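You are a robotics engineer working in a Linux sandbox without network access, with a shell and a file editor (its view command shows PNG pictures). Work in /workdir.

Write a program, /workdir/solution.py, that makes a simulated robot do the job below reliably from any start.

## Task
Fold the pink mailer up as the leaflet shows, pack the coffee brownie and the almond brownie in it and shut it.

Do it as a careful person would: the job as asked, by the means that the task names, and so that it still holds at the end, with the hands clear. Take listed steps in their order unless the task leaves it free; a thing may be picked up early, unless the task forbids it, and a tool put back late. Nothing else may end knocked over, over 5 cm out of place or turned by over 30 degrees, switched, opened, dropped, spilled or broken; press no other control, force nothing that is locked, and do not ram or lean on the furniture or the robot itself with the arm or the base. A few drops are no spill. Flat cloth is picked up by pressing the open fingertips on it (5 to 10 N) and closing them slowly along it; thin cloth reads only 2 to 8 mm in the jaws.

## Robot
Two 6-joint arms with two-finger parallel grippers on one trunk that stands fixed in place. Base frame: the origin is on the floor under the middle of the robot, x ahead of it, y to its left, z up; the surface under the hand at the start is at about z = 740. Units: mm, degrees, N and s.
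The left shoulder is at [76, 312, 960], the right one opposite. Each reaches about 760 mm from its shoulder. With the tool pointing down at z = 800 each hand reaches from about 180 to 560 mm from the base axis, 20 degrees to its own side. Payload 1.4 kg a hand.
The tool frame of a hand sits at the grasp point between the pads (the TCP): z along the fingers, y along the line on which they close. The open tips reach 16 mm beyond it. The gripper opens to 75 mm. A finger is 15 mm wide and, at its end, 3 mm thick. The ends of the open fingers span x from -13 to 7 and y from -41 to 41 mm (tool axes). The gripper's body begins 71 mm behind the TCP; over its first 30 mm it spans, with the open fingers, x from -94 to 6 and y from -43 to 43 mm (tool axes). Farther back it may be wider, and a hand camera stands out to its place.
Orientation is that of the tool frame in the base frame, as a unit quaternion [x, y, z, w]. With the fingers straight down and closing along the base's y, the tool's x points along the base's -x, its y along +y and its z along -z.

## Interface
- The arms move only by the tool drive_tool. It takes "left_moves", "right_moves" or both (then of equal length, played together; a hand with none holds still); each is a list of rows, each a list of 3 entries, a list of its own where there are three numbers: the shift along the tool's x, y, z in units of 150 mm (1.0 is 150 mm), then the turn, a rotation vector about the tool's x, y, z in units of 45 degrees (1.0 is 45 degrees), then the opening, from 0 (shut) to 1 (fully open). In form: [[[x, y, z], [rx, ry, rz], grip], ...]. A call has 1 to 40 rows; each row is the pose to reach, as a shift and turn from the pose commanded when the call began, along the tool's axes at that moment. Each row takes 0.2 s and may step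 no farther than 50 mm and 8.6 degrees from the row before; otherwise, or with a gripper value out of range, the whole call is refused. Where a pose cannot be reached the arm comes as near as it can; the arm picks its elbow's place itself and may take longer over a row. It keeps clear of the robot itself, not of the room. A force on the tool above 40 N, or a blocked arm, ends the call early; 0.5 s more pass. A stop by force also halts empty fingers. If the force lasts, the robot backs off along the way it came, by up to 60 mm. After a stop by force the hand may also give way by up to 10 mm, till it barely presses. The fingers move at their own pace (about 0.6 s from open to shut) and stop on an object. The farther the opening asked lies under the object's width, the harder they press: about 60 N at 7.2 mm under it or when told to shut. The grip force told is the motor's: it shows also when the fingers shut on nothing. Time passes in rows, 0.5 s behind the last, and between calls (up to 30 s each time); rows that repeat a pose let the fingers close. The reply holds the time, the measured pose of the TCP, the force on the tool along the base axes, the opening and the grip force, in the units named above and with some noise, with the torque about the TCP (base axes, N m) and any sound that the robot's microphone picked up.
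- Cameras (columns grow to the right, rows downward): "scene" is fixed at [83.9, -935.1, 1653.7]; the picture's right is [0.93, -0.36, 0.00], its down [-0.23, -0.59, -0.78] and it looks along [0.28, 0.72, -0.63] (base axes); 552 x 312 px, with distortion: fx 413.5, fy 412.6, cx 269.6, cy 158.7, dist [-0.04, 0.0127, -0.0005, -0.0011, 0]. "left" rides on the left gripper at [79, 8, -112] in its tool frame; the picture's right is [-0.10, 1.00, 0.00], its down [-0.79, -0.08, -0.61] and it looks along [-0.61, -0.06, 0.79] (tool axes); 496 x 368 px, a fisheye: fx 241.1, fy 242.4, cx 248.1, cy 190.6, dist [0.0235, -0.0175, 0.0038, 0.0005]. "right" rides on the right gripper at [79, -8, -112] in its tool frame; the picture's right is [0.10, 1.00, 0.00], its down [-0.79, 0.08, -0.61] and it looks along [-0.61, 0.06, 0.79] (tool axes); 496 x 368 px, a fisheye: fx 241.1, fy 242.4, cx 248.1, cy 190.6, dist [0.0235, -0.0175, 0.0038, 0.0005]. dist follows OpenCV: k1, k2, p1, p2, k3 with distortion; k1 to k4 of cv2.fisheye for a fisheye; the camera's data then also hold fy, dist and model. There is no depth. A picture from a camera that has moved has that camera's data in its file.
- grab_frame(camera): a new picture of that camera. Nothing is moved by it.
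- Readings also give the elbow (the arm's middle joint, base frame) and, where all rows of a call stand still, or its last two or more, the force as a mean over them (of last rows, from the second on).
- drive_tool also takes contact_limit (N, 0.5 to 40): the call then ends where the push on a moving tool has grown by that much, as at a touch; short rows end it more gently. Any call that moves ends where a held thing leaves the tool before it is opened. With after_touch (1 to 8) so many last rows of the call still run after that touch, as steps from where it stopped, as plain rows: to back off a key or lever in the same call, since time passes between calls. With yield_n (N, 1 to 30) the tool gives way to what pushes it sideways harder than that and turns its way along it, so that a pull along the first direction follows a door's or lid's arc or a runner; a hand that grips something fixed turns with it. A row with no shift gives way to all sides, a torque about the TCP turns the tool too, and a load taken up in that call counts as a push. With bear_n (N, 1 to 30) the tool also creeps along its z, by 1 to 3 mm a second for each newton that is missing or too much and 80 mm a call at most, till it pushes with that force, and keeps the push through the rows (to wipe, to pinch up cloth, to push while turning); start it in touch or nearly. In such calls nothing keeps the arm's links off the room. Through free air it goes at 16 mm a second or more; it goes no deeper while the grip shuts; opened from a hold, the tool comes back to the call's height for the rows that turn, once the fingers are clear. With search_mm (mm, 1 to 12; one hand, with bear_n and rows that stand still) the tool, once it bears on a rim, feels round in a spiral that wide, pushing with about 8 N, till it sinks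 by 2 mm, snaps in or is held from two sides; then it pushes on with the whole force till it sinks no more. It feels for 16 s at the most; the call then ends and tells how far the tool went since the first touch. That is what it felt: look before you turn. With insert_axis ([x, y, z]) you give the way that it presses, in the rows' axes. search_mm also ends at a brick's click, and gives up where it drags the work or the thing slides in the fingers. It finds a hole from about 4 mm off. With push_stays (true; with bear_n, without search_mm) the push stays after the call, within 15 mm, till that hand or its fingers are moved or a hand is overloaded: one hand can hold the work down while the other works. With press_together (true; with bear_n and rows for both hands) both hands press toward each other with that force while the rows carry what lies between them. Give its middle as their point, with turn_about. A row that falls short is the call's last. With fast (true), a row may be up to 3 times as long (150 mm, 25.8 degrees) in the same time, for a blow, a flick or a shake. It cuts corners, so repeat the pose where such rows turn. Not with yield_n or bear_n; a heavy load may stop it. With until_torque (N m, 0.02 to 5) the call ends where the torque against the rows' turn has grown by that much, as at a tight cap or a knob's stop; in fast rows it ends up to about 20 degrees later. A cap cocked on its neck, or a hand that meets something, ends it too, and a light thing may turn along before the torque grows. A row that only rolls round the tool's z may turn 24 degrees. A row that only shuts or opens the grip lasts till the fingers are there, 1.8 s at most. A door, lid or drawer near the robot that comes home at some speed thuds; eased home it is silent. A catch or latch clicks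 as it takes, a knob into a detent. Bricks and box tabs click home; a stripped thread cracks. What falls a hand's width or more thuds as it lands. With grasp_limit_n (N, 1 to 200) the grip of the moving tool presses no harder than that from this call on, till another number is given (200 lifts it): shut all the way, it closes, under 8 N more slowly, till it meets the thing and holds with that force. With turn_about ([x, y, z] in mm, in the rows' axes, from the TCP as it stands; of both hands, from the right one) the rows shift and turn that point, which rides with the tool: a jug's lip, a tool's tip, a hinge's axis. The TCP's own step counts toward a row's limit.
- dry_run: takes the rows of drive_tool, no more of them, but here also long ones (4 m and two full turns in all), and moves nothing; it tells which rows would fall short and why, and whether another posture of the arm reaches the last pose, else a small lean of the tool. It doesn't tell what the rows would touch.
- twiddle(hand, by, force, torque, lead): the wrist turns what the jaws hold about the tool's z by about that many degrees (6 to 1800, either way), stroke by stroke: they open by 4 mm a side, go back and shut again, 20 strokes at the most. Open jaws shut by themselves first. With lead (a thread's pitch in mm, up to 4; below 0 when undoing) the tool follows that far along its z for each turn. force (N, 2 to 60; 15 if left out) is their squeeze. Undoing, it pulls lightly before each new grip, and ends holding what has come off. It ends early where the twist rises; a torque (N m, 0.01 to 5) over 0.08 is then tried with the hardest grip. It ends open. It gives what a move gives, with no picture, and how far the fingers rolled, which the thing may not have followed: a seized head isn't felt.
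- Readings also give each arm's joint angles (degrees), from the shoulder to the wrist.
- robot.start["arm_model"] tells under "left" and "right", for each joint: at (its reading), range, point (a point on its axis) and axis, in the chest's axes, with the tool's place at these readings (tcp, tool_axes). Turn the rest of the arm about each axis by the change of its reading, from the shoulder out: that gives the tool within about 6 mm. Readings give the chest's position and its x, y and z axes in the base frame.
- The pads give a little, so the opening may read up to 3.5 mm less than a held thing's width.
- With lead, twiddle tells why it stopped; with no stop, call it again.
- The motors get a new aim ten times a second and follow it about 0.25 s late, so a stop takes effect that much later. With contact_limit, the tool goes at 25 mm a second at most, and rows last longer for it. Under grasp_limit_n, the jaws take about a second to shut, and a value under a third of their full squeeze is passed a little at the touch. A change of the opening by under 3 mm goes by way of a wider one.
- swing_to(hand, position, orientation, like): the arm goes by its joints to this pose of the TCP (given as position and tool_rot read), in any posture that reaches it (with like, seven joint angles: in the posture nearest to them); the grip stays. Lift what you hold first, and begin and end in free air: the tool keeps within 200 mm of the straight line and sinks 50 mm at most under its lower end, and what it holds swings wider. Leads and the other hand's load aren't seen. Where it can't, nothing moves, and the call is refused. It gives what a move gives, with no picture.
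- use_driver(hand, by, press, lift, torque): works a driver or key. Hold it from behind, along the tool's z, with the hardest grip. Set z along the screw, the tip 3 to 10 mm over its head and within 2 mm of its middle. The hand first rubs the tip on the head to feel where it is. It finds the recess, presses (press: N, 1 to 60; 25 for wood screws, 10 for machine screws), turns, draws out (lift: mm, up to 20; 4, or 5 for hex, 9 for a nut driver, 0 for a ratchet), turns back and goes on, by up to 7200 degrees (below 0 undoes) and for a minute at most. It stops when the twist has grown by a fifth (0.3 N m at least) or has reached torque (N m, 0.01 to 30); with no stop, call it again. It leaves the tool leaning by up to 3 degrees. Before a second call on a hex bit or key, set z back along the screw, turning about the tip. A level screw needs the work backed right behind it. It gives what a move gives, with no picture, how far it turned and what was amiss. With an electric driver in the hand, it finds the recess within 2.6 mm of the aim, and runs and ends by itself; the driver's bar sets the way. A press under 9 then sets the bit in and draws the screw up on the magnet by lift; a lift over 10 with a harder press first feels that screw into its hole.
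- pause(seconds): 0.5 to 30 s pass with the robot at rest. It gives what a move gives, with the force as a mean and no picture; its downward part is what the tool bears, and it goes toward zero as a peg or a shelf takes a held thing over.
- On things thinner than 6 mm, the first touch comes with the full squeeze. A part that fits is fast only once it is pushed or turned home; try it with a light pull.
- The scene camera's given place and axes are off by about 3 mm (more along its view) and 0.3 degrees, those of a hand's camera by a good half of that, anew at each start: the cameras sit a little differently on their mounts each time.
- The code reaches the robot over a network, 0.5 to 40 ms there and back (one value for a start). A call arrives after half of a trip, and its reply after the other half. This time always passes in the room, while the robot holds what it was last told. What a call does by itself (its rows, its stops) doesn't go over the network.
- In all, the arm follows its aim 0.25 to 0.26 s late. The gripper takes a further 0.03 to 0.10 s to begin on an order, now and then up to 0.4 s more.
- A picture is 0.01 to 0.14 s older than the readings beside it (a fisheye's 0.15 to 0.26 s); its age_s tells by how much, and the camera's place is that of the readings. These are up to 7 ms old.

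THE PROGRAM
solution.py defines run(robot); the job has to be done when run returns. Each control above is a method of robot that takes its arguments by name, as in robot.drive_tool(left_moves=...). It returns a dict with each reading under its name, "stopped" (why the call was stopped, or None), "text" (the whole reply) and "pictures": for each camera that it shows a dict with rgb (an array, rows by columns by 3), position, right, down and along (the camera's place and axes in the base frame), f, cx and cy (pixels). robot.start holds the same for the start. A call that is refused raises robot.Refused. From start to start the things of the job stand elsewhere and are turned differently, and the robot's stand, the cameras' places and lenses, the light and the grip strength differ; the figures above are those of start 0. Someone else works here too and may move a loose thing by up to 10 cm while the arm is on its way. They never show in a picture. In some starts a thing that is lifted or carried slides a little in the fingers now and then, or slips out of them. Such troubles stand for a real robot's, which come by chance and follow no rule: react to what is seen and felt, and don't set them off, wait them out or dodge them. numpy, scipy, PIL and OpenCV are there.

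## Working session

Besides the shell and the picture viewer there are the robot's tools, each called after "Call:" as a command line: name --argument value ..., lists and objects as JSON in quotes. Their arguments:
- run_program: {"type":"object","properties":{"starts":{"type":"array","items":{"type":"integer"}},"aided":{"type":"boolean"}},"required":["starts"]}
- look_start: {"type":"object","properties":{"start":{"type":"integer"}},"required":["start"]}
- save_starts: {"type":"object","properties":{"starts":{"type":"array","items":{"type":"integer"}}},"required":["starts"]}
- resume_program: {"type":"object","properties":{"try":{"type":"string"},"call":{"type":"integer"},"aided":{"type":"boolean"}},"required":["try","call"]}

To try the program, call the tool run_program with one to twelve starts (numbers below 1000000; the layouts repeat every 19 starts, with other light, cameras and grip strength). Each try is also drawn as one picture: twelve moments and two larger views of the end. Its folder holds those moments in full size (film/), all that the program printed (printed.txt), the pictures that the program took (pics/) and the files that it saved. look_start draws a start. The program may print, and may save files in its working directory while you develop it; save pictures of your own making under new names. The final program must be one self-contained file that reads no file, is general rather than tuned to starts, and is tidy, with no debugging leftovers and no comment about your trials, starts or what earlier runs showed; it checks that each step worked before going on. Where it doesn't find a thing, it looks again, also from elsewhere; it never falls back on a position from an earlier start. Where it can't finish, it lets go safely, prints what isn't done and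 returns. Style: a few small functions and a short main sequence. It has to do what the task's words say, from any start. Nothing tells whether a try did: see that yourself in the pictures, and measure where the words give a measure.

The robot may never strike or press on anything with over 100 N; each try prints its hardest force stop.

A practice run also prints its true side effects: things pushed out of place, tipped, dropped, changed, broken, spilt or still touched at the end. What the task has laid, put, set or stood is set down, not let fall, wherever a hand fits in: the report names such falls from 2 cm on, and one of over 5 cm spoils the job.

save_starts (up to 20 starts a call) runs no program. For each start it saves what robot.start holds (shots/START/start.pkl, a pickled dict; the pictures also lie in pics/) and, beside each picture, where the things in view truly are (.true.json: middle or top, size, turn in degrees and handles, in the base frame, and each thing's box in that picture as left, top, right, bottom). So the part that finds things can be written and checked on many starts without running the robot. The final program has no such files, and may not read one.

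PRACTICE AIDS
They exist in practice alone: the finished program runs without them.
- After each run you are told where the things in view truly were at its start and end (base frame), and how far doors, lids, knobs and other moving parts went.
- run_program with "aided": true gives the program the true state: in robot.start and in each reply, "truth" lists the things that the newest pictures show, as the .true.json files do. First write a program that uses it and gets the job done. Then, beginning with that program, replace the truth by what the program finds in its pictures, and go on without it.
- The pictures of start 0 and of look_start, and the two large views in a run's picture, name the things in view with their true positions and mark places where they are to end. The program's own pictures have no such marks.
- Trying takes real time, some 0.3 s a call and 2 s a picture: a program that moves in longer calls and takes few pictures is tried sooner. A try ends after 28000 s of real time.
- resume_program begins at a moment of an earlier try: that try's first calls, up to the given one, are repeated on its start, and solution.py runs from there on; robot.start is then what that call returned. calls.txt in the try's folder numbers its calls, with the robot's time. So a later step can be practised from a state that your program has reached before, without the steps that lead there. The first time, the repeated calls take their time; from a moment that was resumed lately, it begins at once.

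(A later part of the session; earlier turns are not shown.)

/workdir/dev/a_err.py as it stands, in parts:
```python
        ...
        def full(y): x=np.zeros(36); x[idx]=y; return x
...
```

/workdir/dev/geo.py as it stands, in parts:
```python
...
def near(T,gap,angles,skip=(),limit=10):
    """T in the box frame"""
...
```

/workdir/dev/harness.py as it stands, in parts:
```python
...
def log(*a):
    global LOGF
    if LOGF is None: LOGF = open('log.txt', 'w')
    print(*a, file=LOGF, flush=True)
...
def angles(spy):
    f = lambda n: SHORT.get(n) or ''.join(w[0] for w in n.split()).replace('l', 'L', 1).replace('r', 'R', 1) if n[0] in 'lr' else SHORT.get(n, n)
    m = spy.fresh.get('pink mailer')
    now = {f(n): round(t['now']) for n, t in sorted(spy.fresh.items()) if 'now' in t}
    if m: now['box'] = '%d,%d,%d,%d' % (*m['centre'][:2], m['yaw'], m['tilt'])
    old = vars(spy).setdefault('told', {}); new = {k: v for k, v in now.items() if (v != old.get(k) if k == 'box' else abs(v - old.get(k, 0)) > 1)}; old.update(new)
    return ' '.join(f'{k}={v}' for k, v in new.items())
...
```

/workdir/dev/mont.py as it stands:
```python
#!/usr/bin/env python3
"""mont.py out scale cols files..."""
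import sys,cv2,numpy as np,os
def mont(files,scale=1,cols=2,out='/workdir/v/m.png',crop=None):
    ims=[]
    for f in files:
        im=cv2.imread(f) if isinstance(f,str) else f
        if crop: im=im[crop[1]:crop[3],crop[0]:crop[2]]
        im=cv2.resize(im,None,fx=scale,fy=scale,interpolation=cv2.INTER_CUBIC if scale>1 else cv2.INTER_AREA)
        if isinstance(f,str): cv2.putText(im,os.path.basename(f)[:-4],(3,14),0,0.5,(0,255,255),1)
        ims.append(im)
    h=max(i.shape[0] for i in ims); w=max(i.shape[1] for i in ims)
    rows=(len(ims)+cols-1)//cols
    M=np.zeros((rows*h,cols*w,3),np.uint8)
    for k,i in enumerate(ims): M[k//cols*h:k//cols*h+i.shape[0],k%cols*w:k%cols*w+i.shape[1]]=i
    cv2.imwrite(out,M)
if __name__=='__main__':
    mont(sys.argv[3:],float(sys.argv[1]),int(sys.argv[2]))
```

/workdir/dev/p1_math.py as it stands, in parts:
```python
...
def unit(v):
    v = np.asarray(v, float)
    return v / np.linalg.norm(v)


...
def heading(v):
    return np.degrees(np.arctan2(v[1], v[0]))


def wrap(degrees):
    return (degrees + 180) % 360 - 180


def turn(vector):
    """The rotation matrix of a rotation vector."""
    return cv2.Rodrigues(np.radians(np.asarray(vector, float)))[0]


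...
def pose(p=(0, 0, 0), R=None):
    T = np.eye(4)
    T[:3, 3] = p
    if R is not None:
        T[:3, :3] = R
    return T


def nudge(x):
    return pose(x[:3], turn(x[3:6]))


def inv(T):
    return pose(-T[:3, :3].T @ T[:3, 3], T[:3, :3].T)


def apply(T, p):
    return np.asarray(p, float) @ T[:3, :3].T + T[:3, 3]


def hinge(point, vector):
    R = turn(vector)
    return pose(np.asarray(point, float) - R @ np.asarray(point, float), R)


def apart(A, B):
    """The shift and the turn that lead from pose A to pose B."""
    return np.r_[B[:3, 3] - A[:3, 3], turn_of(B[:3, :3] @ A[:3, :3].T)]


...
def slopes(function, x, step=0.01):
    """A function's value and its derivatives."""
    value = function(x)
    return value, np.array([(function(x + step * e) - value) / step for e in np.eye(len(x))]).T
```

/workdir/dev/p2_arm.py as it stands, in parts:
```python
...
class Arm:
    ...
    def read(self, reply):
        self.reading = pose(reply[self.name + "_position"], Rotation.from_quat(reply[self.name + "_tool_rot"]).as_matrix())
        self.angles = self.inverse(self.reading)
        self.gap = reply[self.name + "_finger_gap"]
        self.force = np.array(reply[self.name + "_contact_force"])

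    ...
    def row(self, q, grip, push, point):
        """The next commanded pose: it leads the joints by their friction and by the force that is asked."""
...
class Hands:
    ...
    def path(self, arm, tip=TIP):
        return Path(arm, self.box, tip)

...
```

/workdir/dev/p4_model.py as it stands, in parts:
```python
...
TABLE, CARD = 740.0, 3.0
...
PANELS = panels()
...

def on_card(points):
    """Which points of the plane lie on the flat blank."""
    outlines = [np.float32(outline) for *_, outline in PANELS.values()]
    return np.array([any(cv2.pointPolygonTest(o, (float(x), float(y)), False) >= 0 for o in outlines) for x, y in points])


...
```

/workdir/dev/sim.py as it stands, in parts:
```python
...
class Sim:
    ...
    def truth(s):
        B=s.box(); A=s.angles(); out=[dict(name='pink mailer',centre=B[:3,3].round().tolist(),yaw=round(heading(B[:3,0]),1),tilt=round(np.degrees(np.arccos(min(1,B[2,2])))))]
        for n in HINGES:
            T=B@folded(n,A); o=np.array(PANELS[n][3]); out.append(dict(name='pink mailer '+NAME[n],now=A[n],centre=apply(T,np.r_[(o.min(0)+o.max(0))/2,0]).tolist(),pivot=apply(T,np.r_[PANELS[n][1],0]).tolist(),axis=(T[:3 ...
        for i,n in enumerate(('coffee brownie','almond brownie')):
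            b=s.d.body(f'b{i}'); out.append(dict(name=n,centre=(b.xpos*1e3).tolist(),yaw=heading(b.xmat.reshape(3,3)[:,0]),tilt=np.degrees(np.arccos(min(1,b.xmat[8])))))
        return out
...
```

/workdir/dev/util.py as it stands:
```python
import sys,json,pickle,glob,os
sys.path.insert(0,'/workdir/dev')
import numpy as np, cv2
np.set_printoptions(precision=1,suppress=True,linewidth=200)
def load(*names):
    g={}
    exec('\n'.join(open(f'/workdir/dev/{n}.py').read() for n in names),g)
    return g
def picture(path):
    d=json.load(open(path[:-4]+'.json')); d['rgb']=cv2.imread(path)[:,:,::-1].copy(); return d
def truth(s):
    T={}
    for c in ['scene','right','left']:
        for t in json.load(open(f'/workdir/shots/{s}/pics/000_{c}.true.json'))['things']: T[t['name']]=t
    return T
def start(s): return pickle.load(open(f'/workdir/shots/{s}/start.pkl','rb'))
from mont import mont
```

View /workdir/v/m.png

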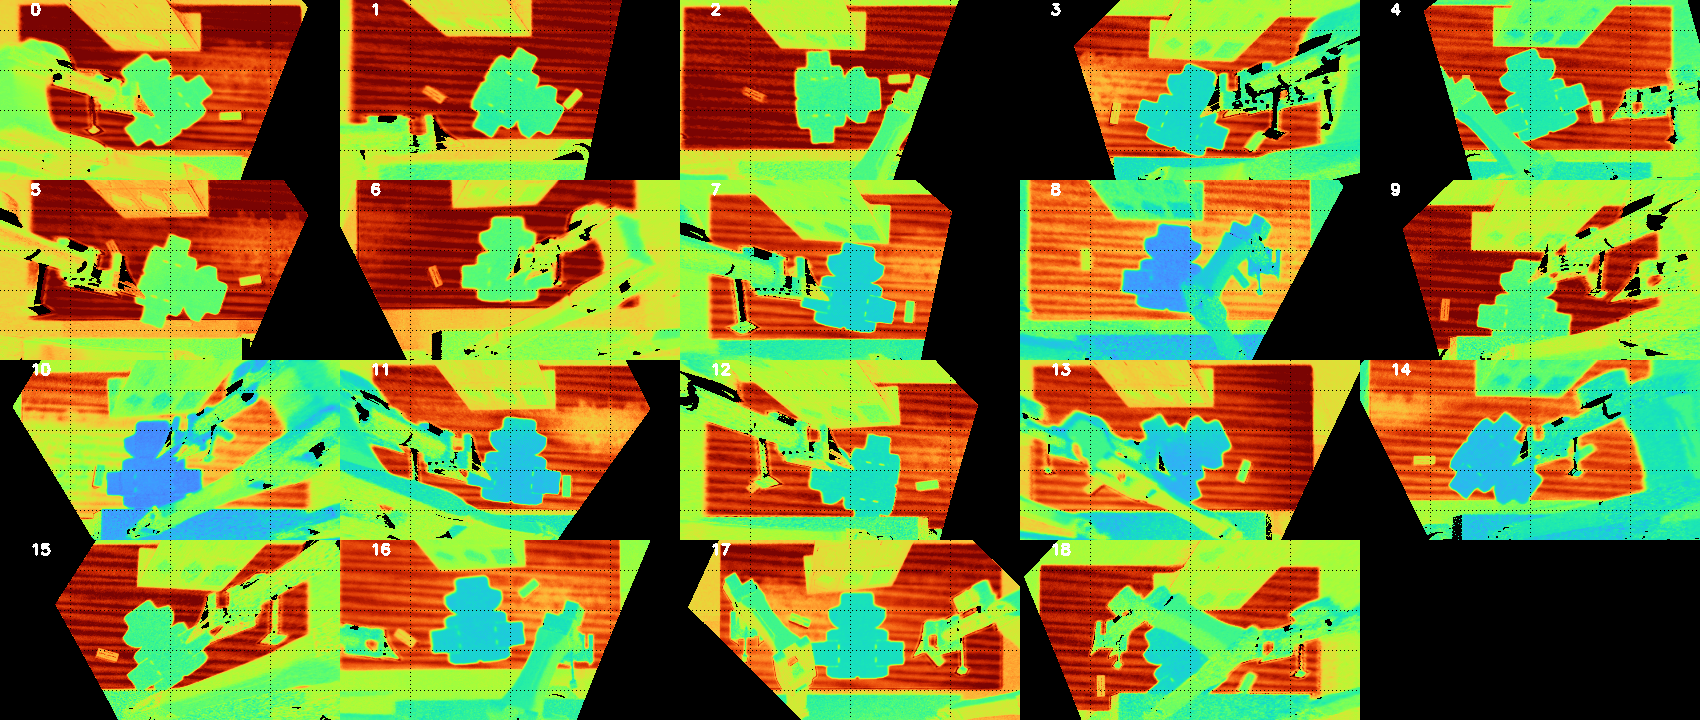

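```bash
cd /workdir; mkdir -p old; cp -r dev old/dev_1800
cat > dev/p3_cam.py <<'E'
# ---------------------------------------------------------------- cameras

class Camera:
    """A picture with its lens, its pose (x right, y down, z along the view) and the colours that matter."""

    def __init__(self, picture):
        self.focal = np.array([picture["f"], picture.get("fy", picture["f"])], float)
        self.centre = np.array([picture["cx"], picture["cy"]], float)
        self.dist = np.array(picture.get("dist", np.zeros(5)), float)
        self.fisheye = picture.get("model") == "fisheye"
        axes = np.column_stack([picture["right"], picture["down"], picture["along"]])
        self.pose = pose(picture["position"], Rotation.from_matrix(axes).as_matrix())
        rgb = cv2.GaussianBlur(np.float32(picture["rgb"]), (0, 0), 0.7)
        red, green, blue = cv2.split(np.log(rgb + 12))
        self.lit = np.clip((rgb.max(2) / np.float32(np.percentile(rgb.max(2), 90)) - 0.27) / 0.15, 0, 1)
        self.pink, self.yellow = red + blue - 2 * green, green - blue
        wood = (self.lit > 0.9) & (self.yellow > np.percentile(self.yellow[self.lit > 0.9], 75))
        self.pink -= np.median(self.pink[wood])
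        self.yellow -= np.median(self.yellow[wood])
        self.card = np.clip((self.pink - 0.27) / 0.1, -1, 1) * self.lit

    def pixels(self, p):
        """Pixels of points given in the camera's own frame."""
        k, r = self.dist, np.hypot(p[..., 0], p[..., 1]) + 1e-9
        theta = np.minimum(np.arctan2(r, p[..., 2]), 1.4 if self.fisheye else 1.1)
        if self.fisheye:
            t2 = theta ** 2
            xy = p[..., :2] * (theta * (1 + t2 * (k[0] + t2 * (k[1] + t2 * (k[2] + t2 * k[3])))) / r)[..., None]
        else:
            x, y, r2 = p[..., 0] * np.tan(theta) / r, p[..., 1] * np.tan(theta) / r, np.tan(theta) ** 2
            g = 1 + r2 * (k[0] + r2 * (k[1] + r2 * k[4]))
            xy = np.stack([x * g + 2 * k[2] * x * y + k[3] * (r2 + 2 * x * x),
                           y * g + 2 * k[3] * x * y + k[2] * (r2 + 2 * y * y)], -1)
        return xy * self.focal + self.centre

    def project(self, points):
        return self.pixels(apply(inv(self.pose), points))

    def plan(self, image, xs, ys, level):
        """An image as seen from above, a row for each y."""
        return sample(image, self.project(np.dstack([*np.meshgrid(xs, ys), np.full((len(ys), len(xs)), level)])))


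def sample(image, pixels):
    return cv2.remap(np.float32(image), np.float32(pixels), None, cv2.INTER_LINEAR)


E
python3 - <<'E'
s=open('/workdir/dev/p4_model.py').read()
a=s.index('def on_card'); 
s=s[:a]+'''def border(name, step):
    """Points all round a panel of the flat blank, and the outward directions there."""
    corners = np.pad(PANELS[name][3], ((0, 0), (0, 1)))
    return np.array([(a + (b - a) * share, unit(np.cross(b - a, Z))) for a, b in zip(corners, np.roll(corners, -1, 0)) if (a != b).any()
                     for share in np.linspace(0, 1, int(np.linalg.norm(b - a) / step) + 1, endpoint=False)]).transpose(1, 0, 2)


def cut_edge():
    """Points along the flat blank's outer edge, and the outward directions there."""
    def on_card(p):
        return any(cv2.pointPolygonTest(np.float32(outline), tuple(p[:2]), False) >= 0 for *_, outline in PANELS.values())

    return np.array([(p + Z * CARD / 2, out) for name in PANELS for p, out in zip(*border(name, 3))
                     if not (on_card(p + out) or on_card(p + 5 * out))]).transpose(1, 0, 2)


BORDERS = {name: border(name, 30)[0] for name in PANELS}
OUTLINE, OUTWARD = cut_edge()


def shape(box, angles):
    """The borders of all panels in the base frame."""
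    poses = {None: box}
    for name, (parent, point, axis, _) in PANELS.items():
        poses[name] = poses[parent] @ hinge((*point, 0), axis * angles.get(name, 0)) if parent else box
    return [apply(poses[name], BORDERS[name]) for name in PANELS]


def lying(x, y, yaw):
    return pose([x, y, TABLE + CARD / 2], turn(Z * yaw))


'''
open('/workdir/dev/p4_model.py','w').write(s)
E
cat > dev/p5_see.py <<'E'
# ---------------------------------------------------------------- seeing

def stencil(outlines, yaw, step):
    """A kernel that averages a plan view over these outlines."""
    half = int(max(np.linalg.norm(outline, axis=1).max() for outline in outlines) / step) + 2
    kernel = np.zeros((2 * half + 1, 2 * half + 1), np.uint8)
    for outline in outlines:
        cv2.fillPoly(kernel, [np.int32(16 * (outline @ turn(Z * yaw)[:2, :2].T / step + half))], 1, cv2.LINE_8, 4)
    return np.float32(kernel / kernel.sum())


def best_match(rate, xs, ys, yaws):
    """The best of the marks that a function gives for each yaw to all places of a plan view, and its pose."""
    marks = np.array([rate(yaw) for yaw in yaws])
    k, j, i = np.unravel_index(marks.argmax(), marks.shape)
    return marks.max(), lying(xs[i], ys[j], yaws[k])


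def find_blank(camera):
    """The flat blank's rough pose, or None."""
    xs, ys = np.arange(-100, 900, 8), np.arange(-700, 700, 8)
    plan, outlines = camera.plan(camera.card, xs, ys, TABLE + CARD), [points[:, :2] for points in BORDERS.values()]
    mark, box = best_match(lambda yaw: cv2.filter2D(plan, -1, stencil(outlines, yaw, 8)), xs, ys, np.arange(0, 360, 4))
    return box if mark > 0.55 else None


def find_leaflet(camera, box):
    """The x at which the bare table ends beyond the flat blank."""
    xs, ys = np.arange(box[0, 3], 1000, 2), np.arange(-100, 101, 10)
    other = camera.plan(camera.yellow < -0.16, xs, ys, TABLE)
    blank_end = apply(box, OUTLINE)[:, 0].max()
    other[:, xs < blank_end] = 0
    other[:, -40:] = 1
    lasting = cv2.blur(other, (30, 1), anchor=(0, 0))
    return np.percentile(xs[((other > 0.5) & (lasting > 0.8)).argmax(1)], 30)


def rectangle(left, right, low, high):
    return np.array([(left, low), (right, low), (right, high), (left, high)])


WRAPPER = rectangle(-50, 50, -18, 18)
AROUND = [rectangle(-50, 50, 22, 30), rectangle(-50, 50, -30, -22), rectangle(55, 63, -18, 18), rectangle(-63, -55, -18, 18)]


def find_brownie(camera, name, near, reach, far):
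    """A brownie's pose within reach of a place: where its wrapper's colour stands out on all four sides. None if nowhere."""
    if name == "almond":
        colour = np.clip(camera.yellow * -0.3 - camera.pink * 0.5, -0.1, 0.3)
    else:
        colour = np.clip(-camera.yellow - 2 * np.maximum(abs(camera.pink - 0.08) - 0.14, 0), -0.1, 0.3)

    def search(near, reach, step, yaws):
        def mean(image, outline, yaw):
            return cv2.filter2D(image, -1, stencil([outline], yaw, step))

        def rate(yaw):
            sides = [mean(plan, side, yaw) for side in AROUND]
            return mean(lit, WRAPPER, yaw) - 0.6 * np.max(sides, 0) - 0.4 * np.mean(sides, 0) - (xs > far - 15)

        xs, ys = (np.arange(middle - reach - 70, middle + reach + 71, step) for middle in near[:2])
        plan, lit = (camera.plan(image, xs, ys, TABLE + 16) for image in (colour, colour * camera.lit ** (name != "almond")))
        return best_match(rate, xs, ys, yaws)

    mark, found = search(near, reach, 4, np.arange(0, 180, 10))
    mark, found = search(found[:, 3], 5, 1, heading(found[:, 0]) + np.arange(-9, 10, 1.5))
    return mark, found


def silhouette(camera, borders):
    mask = np.zeros(camera.card.shape, np.uint8)
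    pixels = np.int32(16 * camera.project(np.vstack(borders)))
    for part in np.split(pixels, np.cumsum([len(points) for points in borders[:-1]])):
        cv2.fillPoly(mask, [part], 1, cv2.LINE_8, 4)
    return mask


def climb(rate, x, moves, steps):
    """Goes uphill along these moves, in ever finer steps."""
    best = rate(x)
    for step in steps:
        before = None
        while best != before:
            before = best
            for move in [sign * step * move for move in moves for sign in (1, -1)]:
                while (mark := rate(x + move)) > best:
                    best, x = mark, x + move
    return x


def fit_mailer(cameras, box, angles, unsure=()):
    """The mailer's pose and angles whose silhouettes cover the most pink, and how well they do.

    Angles that are not flat are refined; those that are unsure are tried over their whole range.
    """
    names = [name for name in PANELS if angles[name] or name in unsure]
    first = np.array([*box[:2, 3], heading(box[:, 0]), *[angles[name] for name in names]], float)
    moves = dict(zip(["x", "y", "yaw", *names], np.diag([1, 1, 0.5] + [1.5] * len(names))))
    if "back" in moves and "lid" in moves:
        moves["slant"] = moves["back"] - moves["lid"]

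    def masks(x):
        borders = shape(lying(*x[:3]), dict(zip(names, x[3:])))
        return [silhouette(camera, borders) for camera in cameras]

    def rate(x):
        covered = sum(cv2.mean(camera.card, mask)[0] * cv2.countNonZero(mask) for camera, mask in zip(cameras, masks(x)))
        return covered - 3 * np.abs(x - first)[3:].sum()

    x = first
    for _ in range(2):
        x = climb(rate, x, list(moves.values())[:3], (16, 4))
        for name in unsure:
            x = max([x] + [x + moves[name] / 1.5 * (angle - x[3 + names.index(name)]) for angle in range(0, 121, 6)], key=rate)
    x = climb(rate, x, moves.values(), (4, 2, 1, 0.5))
    inside = np.concatenate([camera.card[mask > 0] for camera, mask in zip(cameras, masks(x))])
    return lying(*x[:3]), {**angles, **dict(zip(names, x[3:]))}, inside.sum() / max(abs(inside).sum(), 2000)


def find_edges(camera, points, outward, reach):
    """Where the pink ends, near these points of the camera's frame: pixels, and which were found."""
    px = camera.pixels(points)
    normal = camera.pixels(points + outward) - px
    normal /= np.linalg.norm(normal, axis=1)[:, None] + 1e-9
    d = np.arange(-reach - 3, reach + 3.01, 0.5)
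    line = px[:, None] + d[None, :, None] * normal[:, None]
    pink, lit = sample(camera.pink, line), sample(camera.lit, line)
    fall = (pink[:, 4:-8] - pink[:, 8:-4]) * (np.minimum(lit[:, :-12], lit[:, 12:]) > 0.5)
    k, i = fall[:, 1:-1].argmax(1) + 1, np.arange(len(px))
    a, b, c = fall[i, k - 1], fall[i, k], fall[i, k + 1]
    shift = d[6:-6][k] + 0.25 * np.clip((a - c) / (a - 2 * b + c - 1e-9), -2, 2)
    return px + shift[:, None] * normal, b > 0.12


def fit_blank(camera, seen):
    """The flat blank's pose in the camera's frame, how firmly the edges fix it, and how many of them agree."""
    def covered(x):
        spots = apply(nudge(x) @ seen, INSIDE)
        return sample(camera.card, camera.pixels(spots)[:, None]).sum() - 0.1 * (x[3:] ** 2).sum()

    seen = nudge(climb(covered, np.zeros(6), np.diag([3, 3, 0, 1, 1, 1]), (4, 2, 1))) @ seen
    along = np.cross(Z, OUTWARD)
    for reach in (20, 14, 8, 4, 3):
        points = apply(seen, OUTLINE)
        tangent = camera.pixels(points + along @ seen[:3, :3].T) - camera.pixels(points)
        target, found = find_edges(camera, points, OUTWARD @ seen[:3, :3].T, reach)
        normal = (tangent[:, ::-1] * [1, -1] / (np.linalg.norm(tangent, axis=1)[:, None] + 1e-9))[found]
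        for _ in range(5):
            miss, J = slopes(lambda x: ((camera.pixels(apply(nudge(x) @ seen, OUTLINE[found])) - target[found]) * normal).sum(1), np.zeros(6))
            weight = 1 / (1 + (miss / (0.3 + reach / 8)) ** 2)
            firm = (J.T * weight) @ J + np.diag([1, 1, 1, 10, 10, 10]) * (0.3 if reach > 10 else 1e-3)
            seen = nudge(-np.linalg.solve(firm, (J.T * weight) @ miss)) @ seen
    return seen, firm, int((abs(miss) < 0.8).sum()), int(found.sum())


INSIDE = OUTLINE - 8 * OUTWARD
E
cat > /tmp/t1.py <<'E'
import sys,time; sys.path.insert(0,'/workdir/dev')
from util import *
G=load('p1_math','p2_arm','p3_cam','p4_model','p5_see'); globals().update(G)
FLAT=dict.fromkeys(PANELS,0); ims=[]
for s in map(int,sys.argv[1:]):
    T=truth(s); st=start(s); cam=Camera(st['pictures']['scene']); m=T['pink mailer']; t0=time.time()
    b=find_blank(cam); out=f'{s:2d} '; tb=lying(*m['centre'][:2],m['yaw'])
    if b is None: out+='none'; b=tb
    else:
        b,_,q=fit_mailer([cam],b,FLAT); out+=f"{apart(tb,b)[[0,1,5]]} q{q:.2f}"
    F=find_leaflet(cam,b); out+=f' F{F:.0f} far0 {apply(b,OUTLINE)[:,0].max():.0f} near0 {apply(b,OUTLINE)[:,0].min():.0f}'
    for n in('almond','coffee'):
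        t=T[n+' brownie']; mark,f=find_brownie(cam,n,[450,0],560,F); c=t.get('centre') or t['top']
        out+=f" | {n[0]} {mark:.2f} {(f[:2,3]-c[:2]).round()} {wrap(2*(heading(f[:,0])-t['yaw']))/2:.0f}"
    for a in('left','right'):
        c=Camera(st['pictures'][a]); seen,firm,agree,found=fit_blank(c,inv(c.pose)@tb); d=apart(c.pose,tb@inv(seen)); out+=f' | {agree}/{found} {np.linalg.norm(d[:3]):.0f}mm {np.linalg.norm(d[3:]):.1f}'
    print(out,f'{time.time()-t0:.1f}s')
E
python3 /tmp/t1.py $(seq 0 18)
```

```text
 0 [-1.5  8.   0. ] q0.96 F702 far0 682 near0 217 | a 0.19 [-3.  3.] 4 | c 0.08 [ 108. -365.] -87 | 363/374 3mm 2.7 | 505/516 7mm 1.6 2.2s
 1 [0. 1. 0.] q0.97 F772 far0 720 near0 259 | a 0.21 [-2. -2.] -1 | c 0.10 [1. 1.] -5 | 65/103 145mm 15.3 | 528/555 6mm 2.5 2.0s
 2 [-3.5 -1.  -0. ] q0.96 F704 far0 703 near0 232 | a 0.22 [-6. -1.] -1 | c 0.07 [-3. -7.] 0 | 457/483 4mm 2.9 | 418/445 10mm 3.4 2.0s
 3 [-4.  1. -0.] q0.97 F656 far0 634 near0 172 | a 0.15 [-8. 11.] -2 | c 0.10 [ 259. -425.] -54 | 538/557 5mm 1.9 | 458/486 8mm 8.2 1.9s
 4 [-4. -9. -0.] q0.91 F718 far0 709 near0 245 | a 0.16 [-7. -5.] -1 | c 0.08 [ 180. -363.] 28 | 87/132 228mm 16.5 | 508/526 5mm 2.5 1.6s
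 5 [-4.  5.  0.] q0.97 F773 far0 682 near0 208 | a 0.20 [-4. -1.] -3 | c 0.06 [ 168. -299.] 18 | 475/512 9mm 2.4 | 457/488 11mm 4.7 1.7s
 6 [11.5  7.   0. ] q0.92 F826 far0 772 near0 346 | a 0.08 [ 0. 10.] 20 | c 0.11 [9. 8.] 0 | 493/512 7mm 2.1 | 433/447 7mm 3.6 1.8s
 7 [1.5 3.  0. ] q0.99 F642 far0 641 near0 189 | a 0.21 [ 0. -2.] -1 | c 0.09 [ 127. -382.] -12 | 409/422 8mm 1.4 | 553/571 7mm 2.7 1.6s
 8 [1. 8. 0.] q0.70 F754 far0 732 near0 292 | a 0.18 [-2.  2.] 2 | c 0.05 [  180. -1125.] 19 | 426/438 10mm 8.2 | 379/390 3mm 1.8 1.6s
 9 [ 1. -1.  1.] q0.91 F592 far0 556 near0 116 | a 0.11 [ 4. 16.] -2 | c 0.13 [-1.  1.] -1 | 367/383 4mm 2.5 | 441/466 5mm 2.6 1.6s
10 [  9.5 -20.   -0.2] q0.95 F920 far0 645 near0 215 | a 0.10 [  7. -27.] -7 | c 0.09 [ 277. -395.] -15 | 522/549 13mm 7.4 | 293/307 4mm 3.8 1.6s
11 [0.5 0.5 0. ] q0.98 F712 far0 669 near0 229 | a 0.22 [-2. -3.] -0 | c 0.07 [ 169. -326.] 68 | 527/554 5mm 1.0 | 507/530 15mm 4.5 1.7s
12 [ 6.  11.5 -0.5] q0.99 F615 far0 580 near0 106 | a 0.20 [3. 4.] 2 | c 0.07 [  -3. -698.] -46 | 45/58 203mm 28.2 | 452/471 5mm 3.4 1.6s
13 [ 2. -4.  0.] q0.89 F738 far0 688 near0 224 | a 0.19 [-4. -7.] -1 | c 0.02 [  320. -1107.] 64 | 495/522 6mm 4.5 | 465/488 12mm 6.2 1.6s
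14 [-1. -3.  0.] q0.98 F770 far0 692 near0 228 | a 0.13 [ 4. -9.] 4 | c 0.12 [-1. -2.] 0 | 500/526 11mm 3.3 | 386/397 12mm 3.0 1.7s
15 [ 7. -2.  0.] q0.97 F712 far0 652 near0 187 | a 0.04 [-157.  125.] -78 | c 0.12 [ 2. -3.] 2 | 453/482 6mm 1.6 | 489/499 7mm 1.5 2.2s
16 [ 2.  7. -0.] q0.98 F821 far0 771 near0 331 | a 0.16 [0. 4.] 0 | c 0.09 [ 4. 10.] -2 | 489/506 14mm 4.8 | 75/116 107mm 15.9 2.1s
17 [ 1.5 -1.   0. ] q0.93 F706 far0 686 near0 261 | a 0.15 [-5. -4.] 3 | c 0.12 [ 6. -1.] -3 | 394/405 13mm 4.5 | 503/522 7mm 2.7 1.6s
18 none F568 far0 568 near0 103 | a 0.15 [-5.  8.] -3 | c 0.12 [-3.  0.] -1 | 366/381 17mm 4.9 | 426/449 8mm 3.2 1.6s
```

```bash
cd /workdir; cat > /tmp/t2.py <<'E'
import sys,time; sys.path.insert(0,'/workdir/dev')
from util import *
G=load('p1_math','p2_arm','p3_cam','p4_model','p5_see'); globals().update(G)
ims=[]
for s in range(19):
    T=truth(s); st=start(s); t=T['coffee brownie']; c=t.get('centre') or t['top']; m=T['pink mailer']; tb=lying(*m['centre'][:2],m['yaw']); row=[]
    for n in('scene','left'):
        p=st['pictures'][n]; cam=Camera(p)
        if n!='scene':
            seen,firm,agree,found=fit_blank(cam,inv(cam.pose)@tb)
            if agree>200: cam.pose=tb@inv(seen)
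        xs,ys=c[0]+np.arange(-84,84,2),c[1]+np.arange(-84,84,2)
        row.append(cam.plan(p['rgb'],xs,ys,758)[:,:,::-1].astype(np.uint8))
        colour=np.clip(-cam.yellow-2*np.maximum(abs(cam.pink-0.08)-0.14,0),-0.1,0.3)*cam.lit
        row.append(cv2.cvtColor(np.uint8((cam.plan(colour,xs,ys,758)+.1)*630),cv2.COLOR_GRAY2BGR))
    im=np.hstack(row); cv2.putText(im,str(s),(3,12),0,0.4,(0,0,255),1); ims.append(im)
mont(ims,1,4)
for s in (10,5,8,17,0,13):
    cam=Camera(start(s)['pictures']['scene']); xs=np.arange(600,860,12); ys=np.arange(-100,101,10)
    print(s,'y',np.round(np.median(cam.plan(cam.yellow,xs,ys,740),0)*100).astype(int)); print(s,'p',np.round(np.percentile(cam.plan(cam.pink,xs,ys,740),80,0)*100).astype(int))
print(xs)
E
python3 /tmp/t2.py
```

```text
10 y [-25 -27 -25 -25 -18  -4  -2  -5  -9 -12 -13 -15 -14 -15 -15 -12 -11 -11 -11 -11 -12 -11]
10 p [44 44 45 44 29 11  7  9 17 42 48 51 51 52 52 48 32 14 12 13 19 25]
5 y [-33 -32 -28 -31 -28 -11  -4  -3  -2   0  -1  -3  -3  -1 -11 -18 -18 -21 -22 -23 -24 -24]
5 p [47 47 47 47 47 44 21  2  1  1  2  3  3  4  9 15 43 53 53 53 54 54]
8 y [-33 -33 -33 -33 -33 -26 -20 -22 -22 -16  -3  -5  -7 -17 -22 -21 -23 -22 -23 -22 -22 -20]
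8 p [49 49 49 49 48 48 48 48 49 48 41  9  5 13 42 52 52 52 52 52 34 14]
17 y [-35 -35 -35 -35 -35 -35 -35 -31 -13 -16 -18 -20 -21 -22 -20 -20 -20 -19 -19 -19 -19 -19]
17 p [38 39 39 41 39 40 44 42 13 14 20 44 51 53 56 54 30 17 16 22 29 30]
0 y [-23 -23 -18  -7  -3   0  -1  -4 -10 -17 -20 -22 -23 -23 -22 -20 -19 -17 -19 -19 -19 -19]
0 p [49 49 49 49 40 12  5  6  9 24 51 54 54 54 54 52 26 16 16 22 29 29]
13 y [-35 -35 -35 -25  -3   2   0   0   1   2 -11 -15 -17 -19 -19 -19 -19 -19 -16 -15 -16 -16]
13 p [53 53 52 52 50 37 13  4  3  2 10 25 47 51 51 52 52 44 20 12 12 19]
[600 612 624 636 648 660 672 684 696 708 720 732 744 756 768 780 792 804 816 828 840 852]
```

View /workdir/v/m.png

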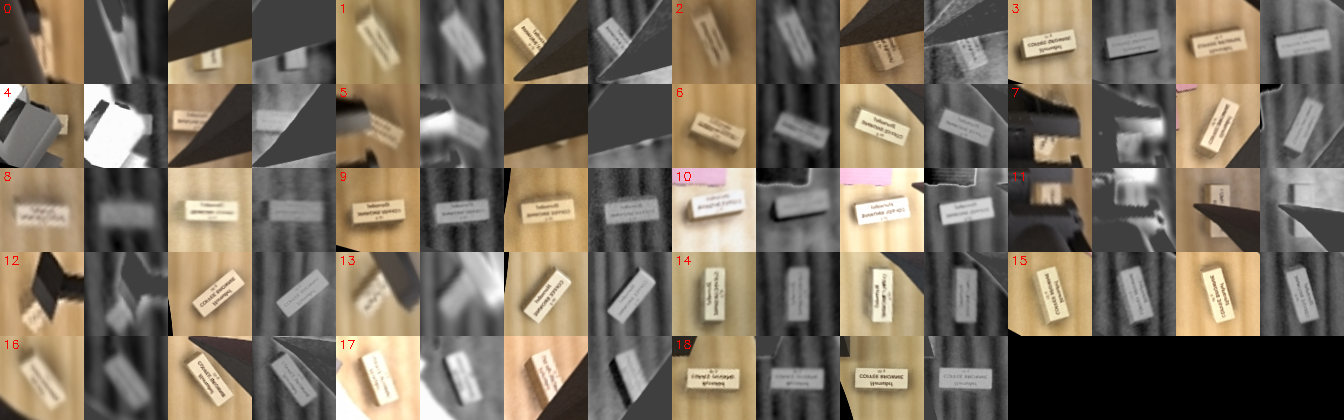

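```bash
cd /workdir; python3 - <<'E'
s=open('dev/p5_see.py').read()
a=s.index('def find_brownie'); b=s.index('def silhouette')
s=s[:a]+'''def find_brownie(camera, name, near, reach, far):
    """A brownie's pose within reach of a place: where its wrapper stands out on all four sides. None if nowhere."""
    if name == "almond":
        colour = np.clip(-0.4 * camera.yellow - 0.7 * camera.pink, -0.1, 0.4)
    else:
        colour = 0.6 * camera.light - camera.yellow - 3 * np.maximum(abs(camera.pink - 0.08) - 0.14, 0)

    def search(near, reach, step, yaws):
        def mean(image, outline, yaw):
            return cv2.filter2D(image, -1, stencil([outline], yaw, step))

        def rate(yaw):
            sides = [mean(around, side, yaw) for side in AROUND]
            return mean(inside, WRAPPER, yaw) - 0.7 * np.max(sides, 0) - 0.3 * np.mean(sides, 0) - off_table

        xs, ys = (np.arange(middle - reach - 70, middle + reach + 71, step) for middle in near[:2])
        plan, lit, yellow, card = (camera.plan(image, xs, ys, TABLE + 19) for image in (colour, camera.lit, camera.yellow, camera.card))
        inside = cv2.morphologyEx(plan, cv2.MORPH_CLOSE, np.ones((12 // step, 12 // step)))
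        around = np.maximum(plan, cv2.blur(plan, (80 // step, 80 // step)) - 0.3)
        table = cv2.blur(lit * ((yellow > -0.2) | (card > 0.5)), (140 // step, 140 // step))
        off_table = np.maximum(0.55 - table, 0) * 2 + (xs > far - 45) + (np.hypot(xs - near[0], ys[:, None] - near[1]) > reach)
        return best_match(rate, xs, ys, yaws)

    mark, found = search(near, reach, 4, np.arange(0, 180, 10))
    mark, found = search(found[:, 3], 9, 1, heading(found[:, 0]) + np.arange(-9, 10, 1.5))
    return mark, found


'''+s[b:]
s=s.replace("camera.plan(camera.yellow < -0.16, xs","camera.plan(camera.pink - camera.yellow > 0.22, xs")
open('dev/p5_see.py','w').write(s)
s=open('dev/p3_cam.py').read()
s=s.replace("self.pink, self.yellow = red + blue - 2 * green, green - blue","self.light, self.pink, self.yellow = green, red + blue - 2 * green, green - blue")
open('dev/p3_cam.py','w').write(s)
E
cat > /tmp/t1.py <<'E'
import sys,time; sys.path.insert(0,'/workdir/dev')
from util import *
G=load('p1_math','p2_arm','p3_cam','p4_model','p5_see'); globals().update(G)
FLAT=dict.fromkeys(PANELS,0); ims=[]
def one(s):
    T=truth(s); st=start(s); cam=Camera(st['pictures']['scene']); m=T['pink mailer']; t0=time.time()
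    b=find_blank(cam); out=f'{s:2d} '; tb=lying(*m['centre'][:2],m['yaw'])
    if b is None: out+='none'; b=tb
    else:
        b,_,q=fit_mailer([cam],b,FLAT); out+=f"{apart(tb,b)[[0,1,5]].round().astype(int)} q{q:.2f}"
    F=find_leaflet(cam,b); out+=f' F{F:.0f}'
    for a in('scene','left','right'):
        c=Camera(st['pictures'][a]); out+=' || '+a[0]
        if a!='scene':
            seen,firm,agree,found=fit_blank(c,inv(c.pose)@tb); c.pose=tb@inv(seen)
            if agree<200: continue
        for n in(('almond','coffee') if a=='scene' else ('coffee',) if a=='left' else ('almond',)):
            t=T.get(n+' brownie'); mark,f=find_brownie(c,n,[450,0],620,F)
            if not t: out+=f' {n[0]} unseen {mark:.2f}'; continue
            p=t.get('centre') or t['top']; e=np.linalg.norm(f[:2,3]-p[:2])
            out+=f" {n[0]} {mark:.2f} "+(f"{e:.0f}mm {wrap(2*(heading(f[:,0])-t['yaw']))/2:.0f}" if e<35 else f'WRONG {f[0,3]:.0f},{f[1,3]:.0f}')
    return out+f' {time.time()-t0:.1f}s'
import multiprocessing as mp
cv2.setNumThreads(1)
with mp.Pool(2) as p:
    for l in p.imap(one,map(int,sys.argv[1:])): print(l)
E
python3 /tmp/t1.py $(seq 0 18)
```

```text
 0 [-2  8  0] q0.96 F698 || s a 0.29 4mm 4 c 0.24 WRONG 334,-414 || l c 0.30 WRONG 464,-70 || r a 0.34 0mm 1 3.0s
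 1 [0 1 0] q0.97 F770 || s a 0.31 4mm -1 c 0.33 WRONG 446,-406 || l || r a 0.29 6mm 2 2.4s
 2 [-4 -1  0] q0.96 F704 || s a 0.32 7mm -1 c 0.29 WRONG 564,-346 || l c 0.40 WRONG 265,91 || r a 0.04 WRONG 546,-304 3.0s
 3 [-4  1  0] q0.97 F654 || s a 0.21 17mm -2 c 0.24 4mm 0 || l c 0.38 WRONG 224,-320 || r a 0.27 13mm -7 3.0s
 4 [-4 -9  0] q0.91 F716 || s a 0.22 4mm -1 c 0.19 WRONG 399,-246 || l || r a 0.38 0mm 0 2.3s
 5 [-4  5  0] q0.97 F769 || s a 0.31 6mm 2 c 0.30 WRONG 392,-474 || l c 0.20 WRONG 378,-216 || r a 0.31 1mm -2 3.0s
 6 [12  7  0] q0.92 F822 || s a 0.10 13mm 20 c 0.25 11mm 0 || l c 0.34 1mm 0 || r a 0.15 15mm 21 3.0s
 7 [2 3 0] q0.99 F642 || s a 0.31 4mm 0 c 0.33 WRONG 274,-363 || l c 0.29 WRONG 450,-115 || r a 0.37 1mm -1 3.0s
 8 [1 8 0] q0.70 F752 || s a 0.27 4mm 2 c 0.26 WRONG 457,-472 || l c 0.25 WRONG 480,-282 || r a 0.30 4mm -4 3.0s
 9 [ 1 -1  1] q0.91 F592 || s a 0.01 WRONG 243,335 c 0.35 4mm -1 || l c 0.24 WRONG 343,-306 || r a 0.26 4mm -2 3.0s
10 [ 10 -20   0] q0.95 F692 || s a 0.14 24mm -7 c 0.23 WRONG 434,-100 || l c 0.34 WRONG 234,270 || r a 0.24 3mm 10 3.0s
11 [0 0 0] q0.98 F708 || s a 0.32 5mm -0 c 0.36 WRONG 277,-347 || l c 0.37 WRONG 259,-199 || r a 0.36 1mm -0 3.0s
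12 [ 6 12 -1] q0.99 F613 || s a 0.32 3mm -1 c 0.26 WRONG 291,-473 || l || r a 0.36 1mm 2 2.4s
13 [ 2 -4  0] q0.89 F722 || s a 0.26 10mm -1 c 0.25 WRONG 130,-447 || l c 0.39 6mm 1 || r a 0.32 6mm -1 3.0s
14 [-1 -3  0] q0.98 F768 || s a 0.19 6mm 4 c 0.29 2mm -1 || l c 0.37 3mm 0 || r a 0.15 WRONG 486,-276 3.0s
15 [ 7 -2  0] q0.97 F708 || s a 0.02 WRONG 466,-105 c 0.32 2mm 2 || l c 0.37 2mm 0 || r a 0.16 28mm 24 3.1s
16 [2 7 0] q0.98 F817 || s a 0.23 0mm 0 c 0.25 WRONG 311,-382 || l c 0.34 3mm 3 || r 2.5s
17 [ 2 -1  0] q0.93 F688 || s a 0.20 13mm 6 c 0.30 WRONG 282,410 || l c 0.27 WRONG 521,-139 || r a 0.29 6mm 0 3.4s
18 none F568 || s a 0.21 13mm -3 c 0.33 2mm 0 || l c 0.39 1mm 0 || r a 0.33 3mm 0 3.2s
```

```bash
cd /workdir; python3 - <<'E'
s=open('dev/p5_see.py').read()
a=s.index('def find_brownie'); b=s.index('def silhouette')
s=s[:a]+'''def find_brownie(camera, name, near, reach, far):
    """A brownie's pose within reach of a place: where its wrapper stands out on all four sides. None if nowhere."""
    if name == "almond":
        colour = np.clip(-0.4 * camera.yellow - 0.7 * camera.pink, -0.1, 0.4)
    else:
        colour = 0.6 * camera.light - camera.yellow - 3 * np.maximum(abs(camera.pink - 0.08) - 0.14, 0)
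    bare = (camera.lit > 0.9) & (camera.yellow > -0.2) & (abs(camera.pink) < 0.15)

    def search(near, reach, step, yaws):
        def mean(image, outline, yaw):
            return cv2.filter2D(image, -1, stencil([outline], yaw, step))

        def rate(yaw):
            sides = [mean(around, side, yaw) for side in AROUND]
            return mean(inside, WRAPPER, yaw) - 0.7 * np.max(sides, 0) - 0.3 * np.mean(sides, 0) - unlikely

        xs, ys = (np.arange(middle - reach - 70, middle + reach + 71, step) for middle in near[:2])
        plan, wood, card = (camera.plan(image, xs, ys, TABLE + 19) for image in (colour, bare, camera.card > 0.5))
        weighted, wood, card = (cv2.blur(image, (180 // step, 180 // step)) for image in (plan * wood, wood, card))
        around = np.maximum(plan, weighted / (wood + 1e-3) - 0.08)
        inside = cv2.morphologyEx(plan, cv2.MORPH_CLOSE, np.ones((10 // step | 1,) * 2))
        unlikely = 2 * np.maximum(0.5 - wood - card, 0) + (xs > far - 45) + (np.hypot(xs - near[0], ys[:, None] - near[1]) > reach)
        return best_match(rate, xs, ys, yaws)

    mark, found = search(near, reach, 3, np.arange(0, 180, 10))
    mark, found = search(found[:, 3], 9, 1, heading(found[:, 0]) + np.arange(-9, 10, 1.5))
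    return mark, found


'''+s[b:]
open('dev/p5_see.py','w').write(s)
E
python3 /tmp/t1.py $(seq 0 18) | cut -d'|' -f3-
```

```text
 s a 0.29 4mm 4 c 0.20 10mm -13 || l c 0.25 WRONG 407,-7 || r a 0.34 0mm 1 5.5s
 s a 0.30 4mm -1 c 0.23 2mm -0 || l || r a 0.29 6mm 2 4.9s
 s a 0.32 7mm -1 c 0.16 6mm -0 || l c 0.10 WRONG 510,502 || r a 0.05 WRONG 530,-287 6.2s
 s a 0.20 17mm -2 c 0.21 4mm 0 || l c 0.23 4mm 0 || r a 0.27 11mm -7 7.1s
 s a 0.22 9mm 0 c 0.13 13mm 12 || l || r a 0.38 0mm 0 6.0s
 s a 0.30 6mm 2 c 0.21 5mm 4 || l c 0.10 WRONG 378,-240 || r a 0.31 1mm -2 6.0s
 s a 0.10 15mm 22 c 0.24 11mm 0 || l c 0.32 1mm 0 || r a 0.15 15mm 22 6.2s
 s a 0.31 4mm -1 c 0.07 WRONG 576,136 || l c 0.28 4mm 2 || r a 0.37 2mm -1 6.0s
 s a 0.27 4mm 2 c 0.17 10mm -1 || l c 0.24 2mm -0 || r a 0.30 4mm -4 6.7s
 s a 0.11 18mm -2 c 0.33 4mm 1 || l c 0.29 4mm -0 || r a 0.26 4mm -2 5.9s
 s a 0.14 24mm -7 c 0.13 18mm -1 || l c 0.28 2mm 0 || r a 0.24 3mm 10 7.4s
 s a 0.32 5mm -0 c 0.15 WRONG 546,215 || l c 0.11 WRONG 538,212 || r a 0.36 1mm -0 6.2s
 s a 0.32 3mm 2 c 0.11 WRONG 290,475 || l || r a 0.37 2mm 2 4.6s
 s a 0.26 10mm 0 c 0.17 16mm -8 || l c 0.35 5mm 1 || r a 0.32 6mm 0 7.2s
 s a 0.19 4mm 5 c 0.28 2mm 0 || l c 0.33 3mm 0 || r a 0.15 35mm 60 6.2s
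 s a 0.02 WRONG 497,-129 c 0.30 2mm 0 || l c 0.34 2mm 0 || r a 0.17 24mm 26 7.3s
 s a 0.22 0mm 0 c 0.20 9mm 3 || l c 0.31 3mm 2 || r 5.4s
 s a 0.21 7mm 3 c 0.22 5mm -0 || l c 0.25 WRONG 434,-21 || r a 0.29 6mm 0 7.3s
 s a 0.22 15mm -0 c 0.32 3mm 0 || l c 0.37 1mm 0 || r a 0.33 3mm 0 7.2s
```

```bash
cd /workdir; cat > /tmp/t3.py <<'E'
import sys,time; sys.path.insert(0,'/workdir/dev')
from util import *
G=load('p1_math','p2_arm','p3_cam','p4_model','p5_see'); globals().update(G)
P=[start(s)['pictures'][n] for s,n in((0,'left'),(17,'left'),(10,'left'),(8,'scene'),(13,'right'))]
for r,n in(('024',199),('042',309),('045',379)):
    S=pickle.load(open(glob.glob(f'runs/{r}*/shots.pkl')[0],'rb')); P.append(min(S,key=lambda s:abs(s['n']-n))['pic'])
ims=[]
for p in P:
    c=Camera(p); ims+= [p['rgb'][:,:,::-1].copy(), cv2.cvtColor(np.uint8(127+127*c.card),cv2.COLOR_GRAY2BGR)]
mont(ims,0.7,4)
E
python3 /tmp/t3.py
```

```text
(no output)
```

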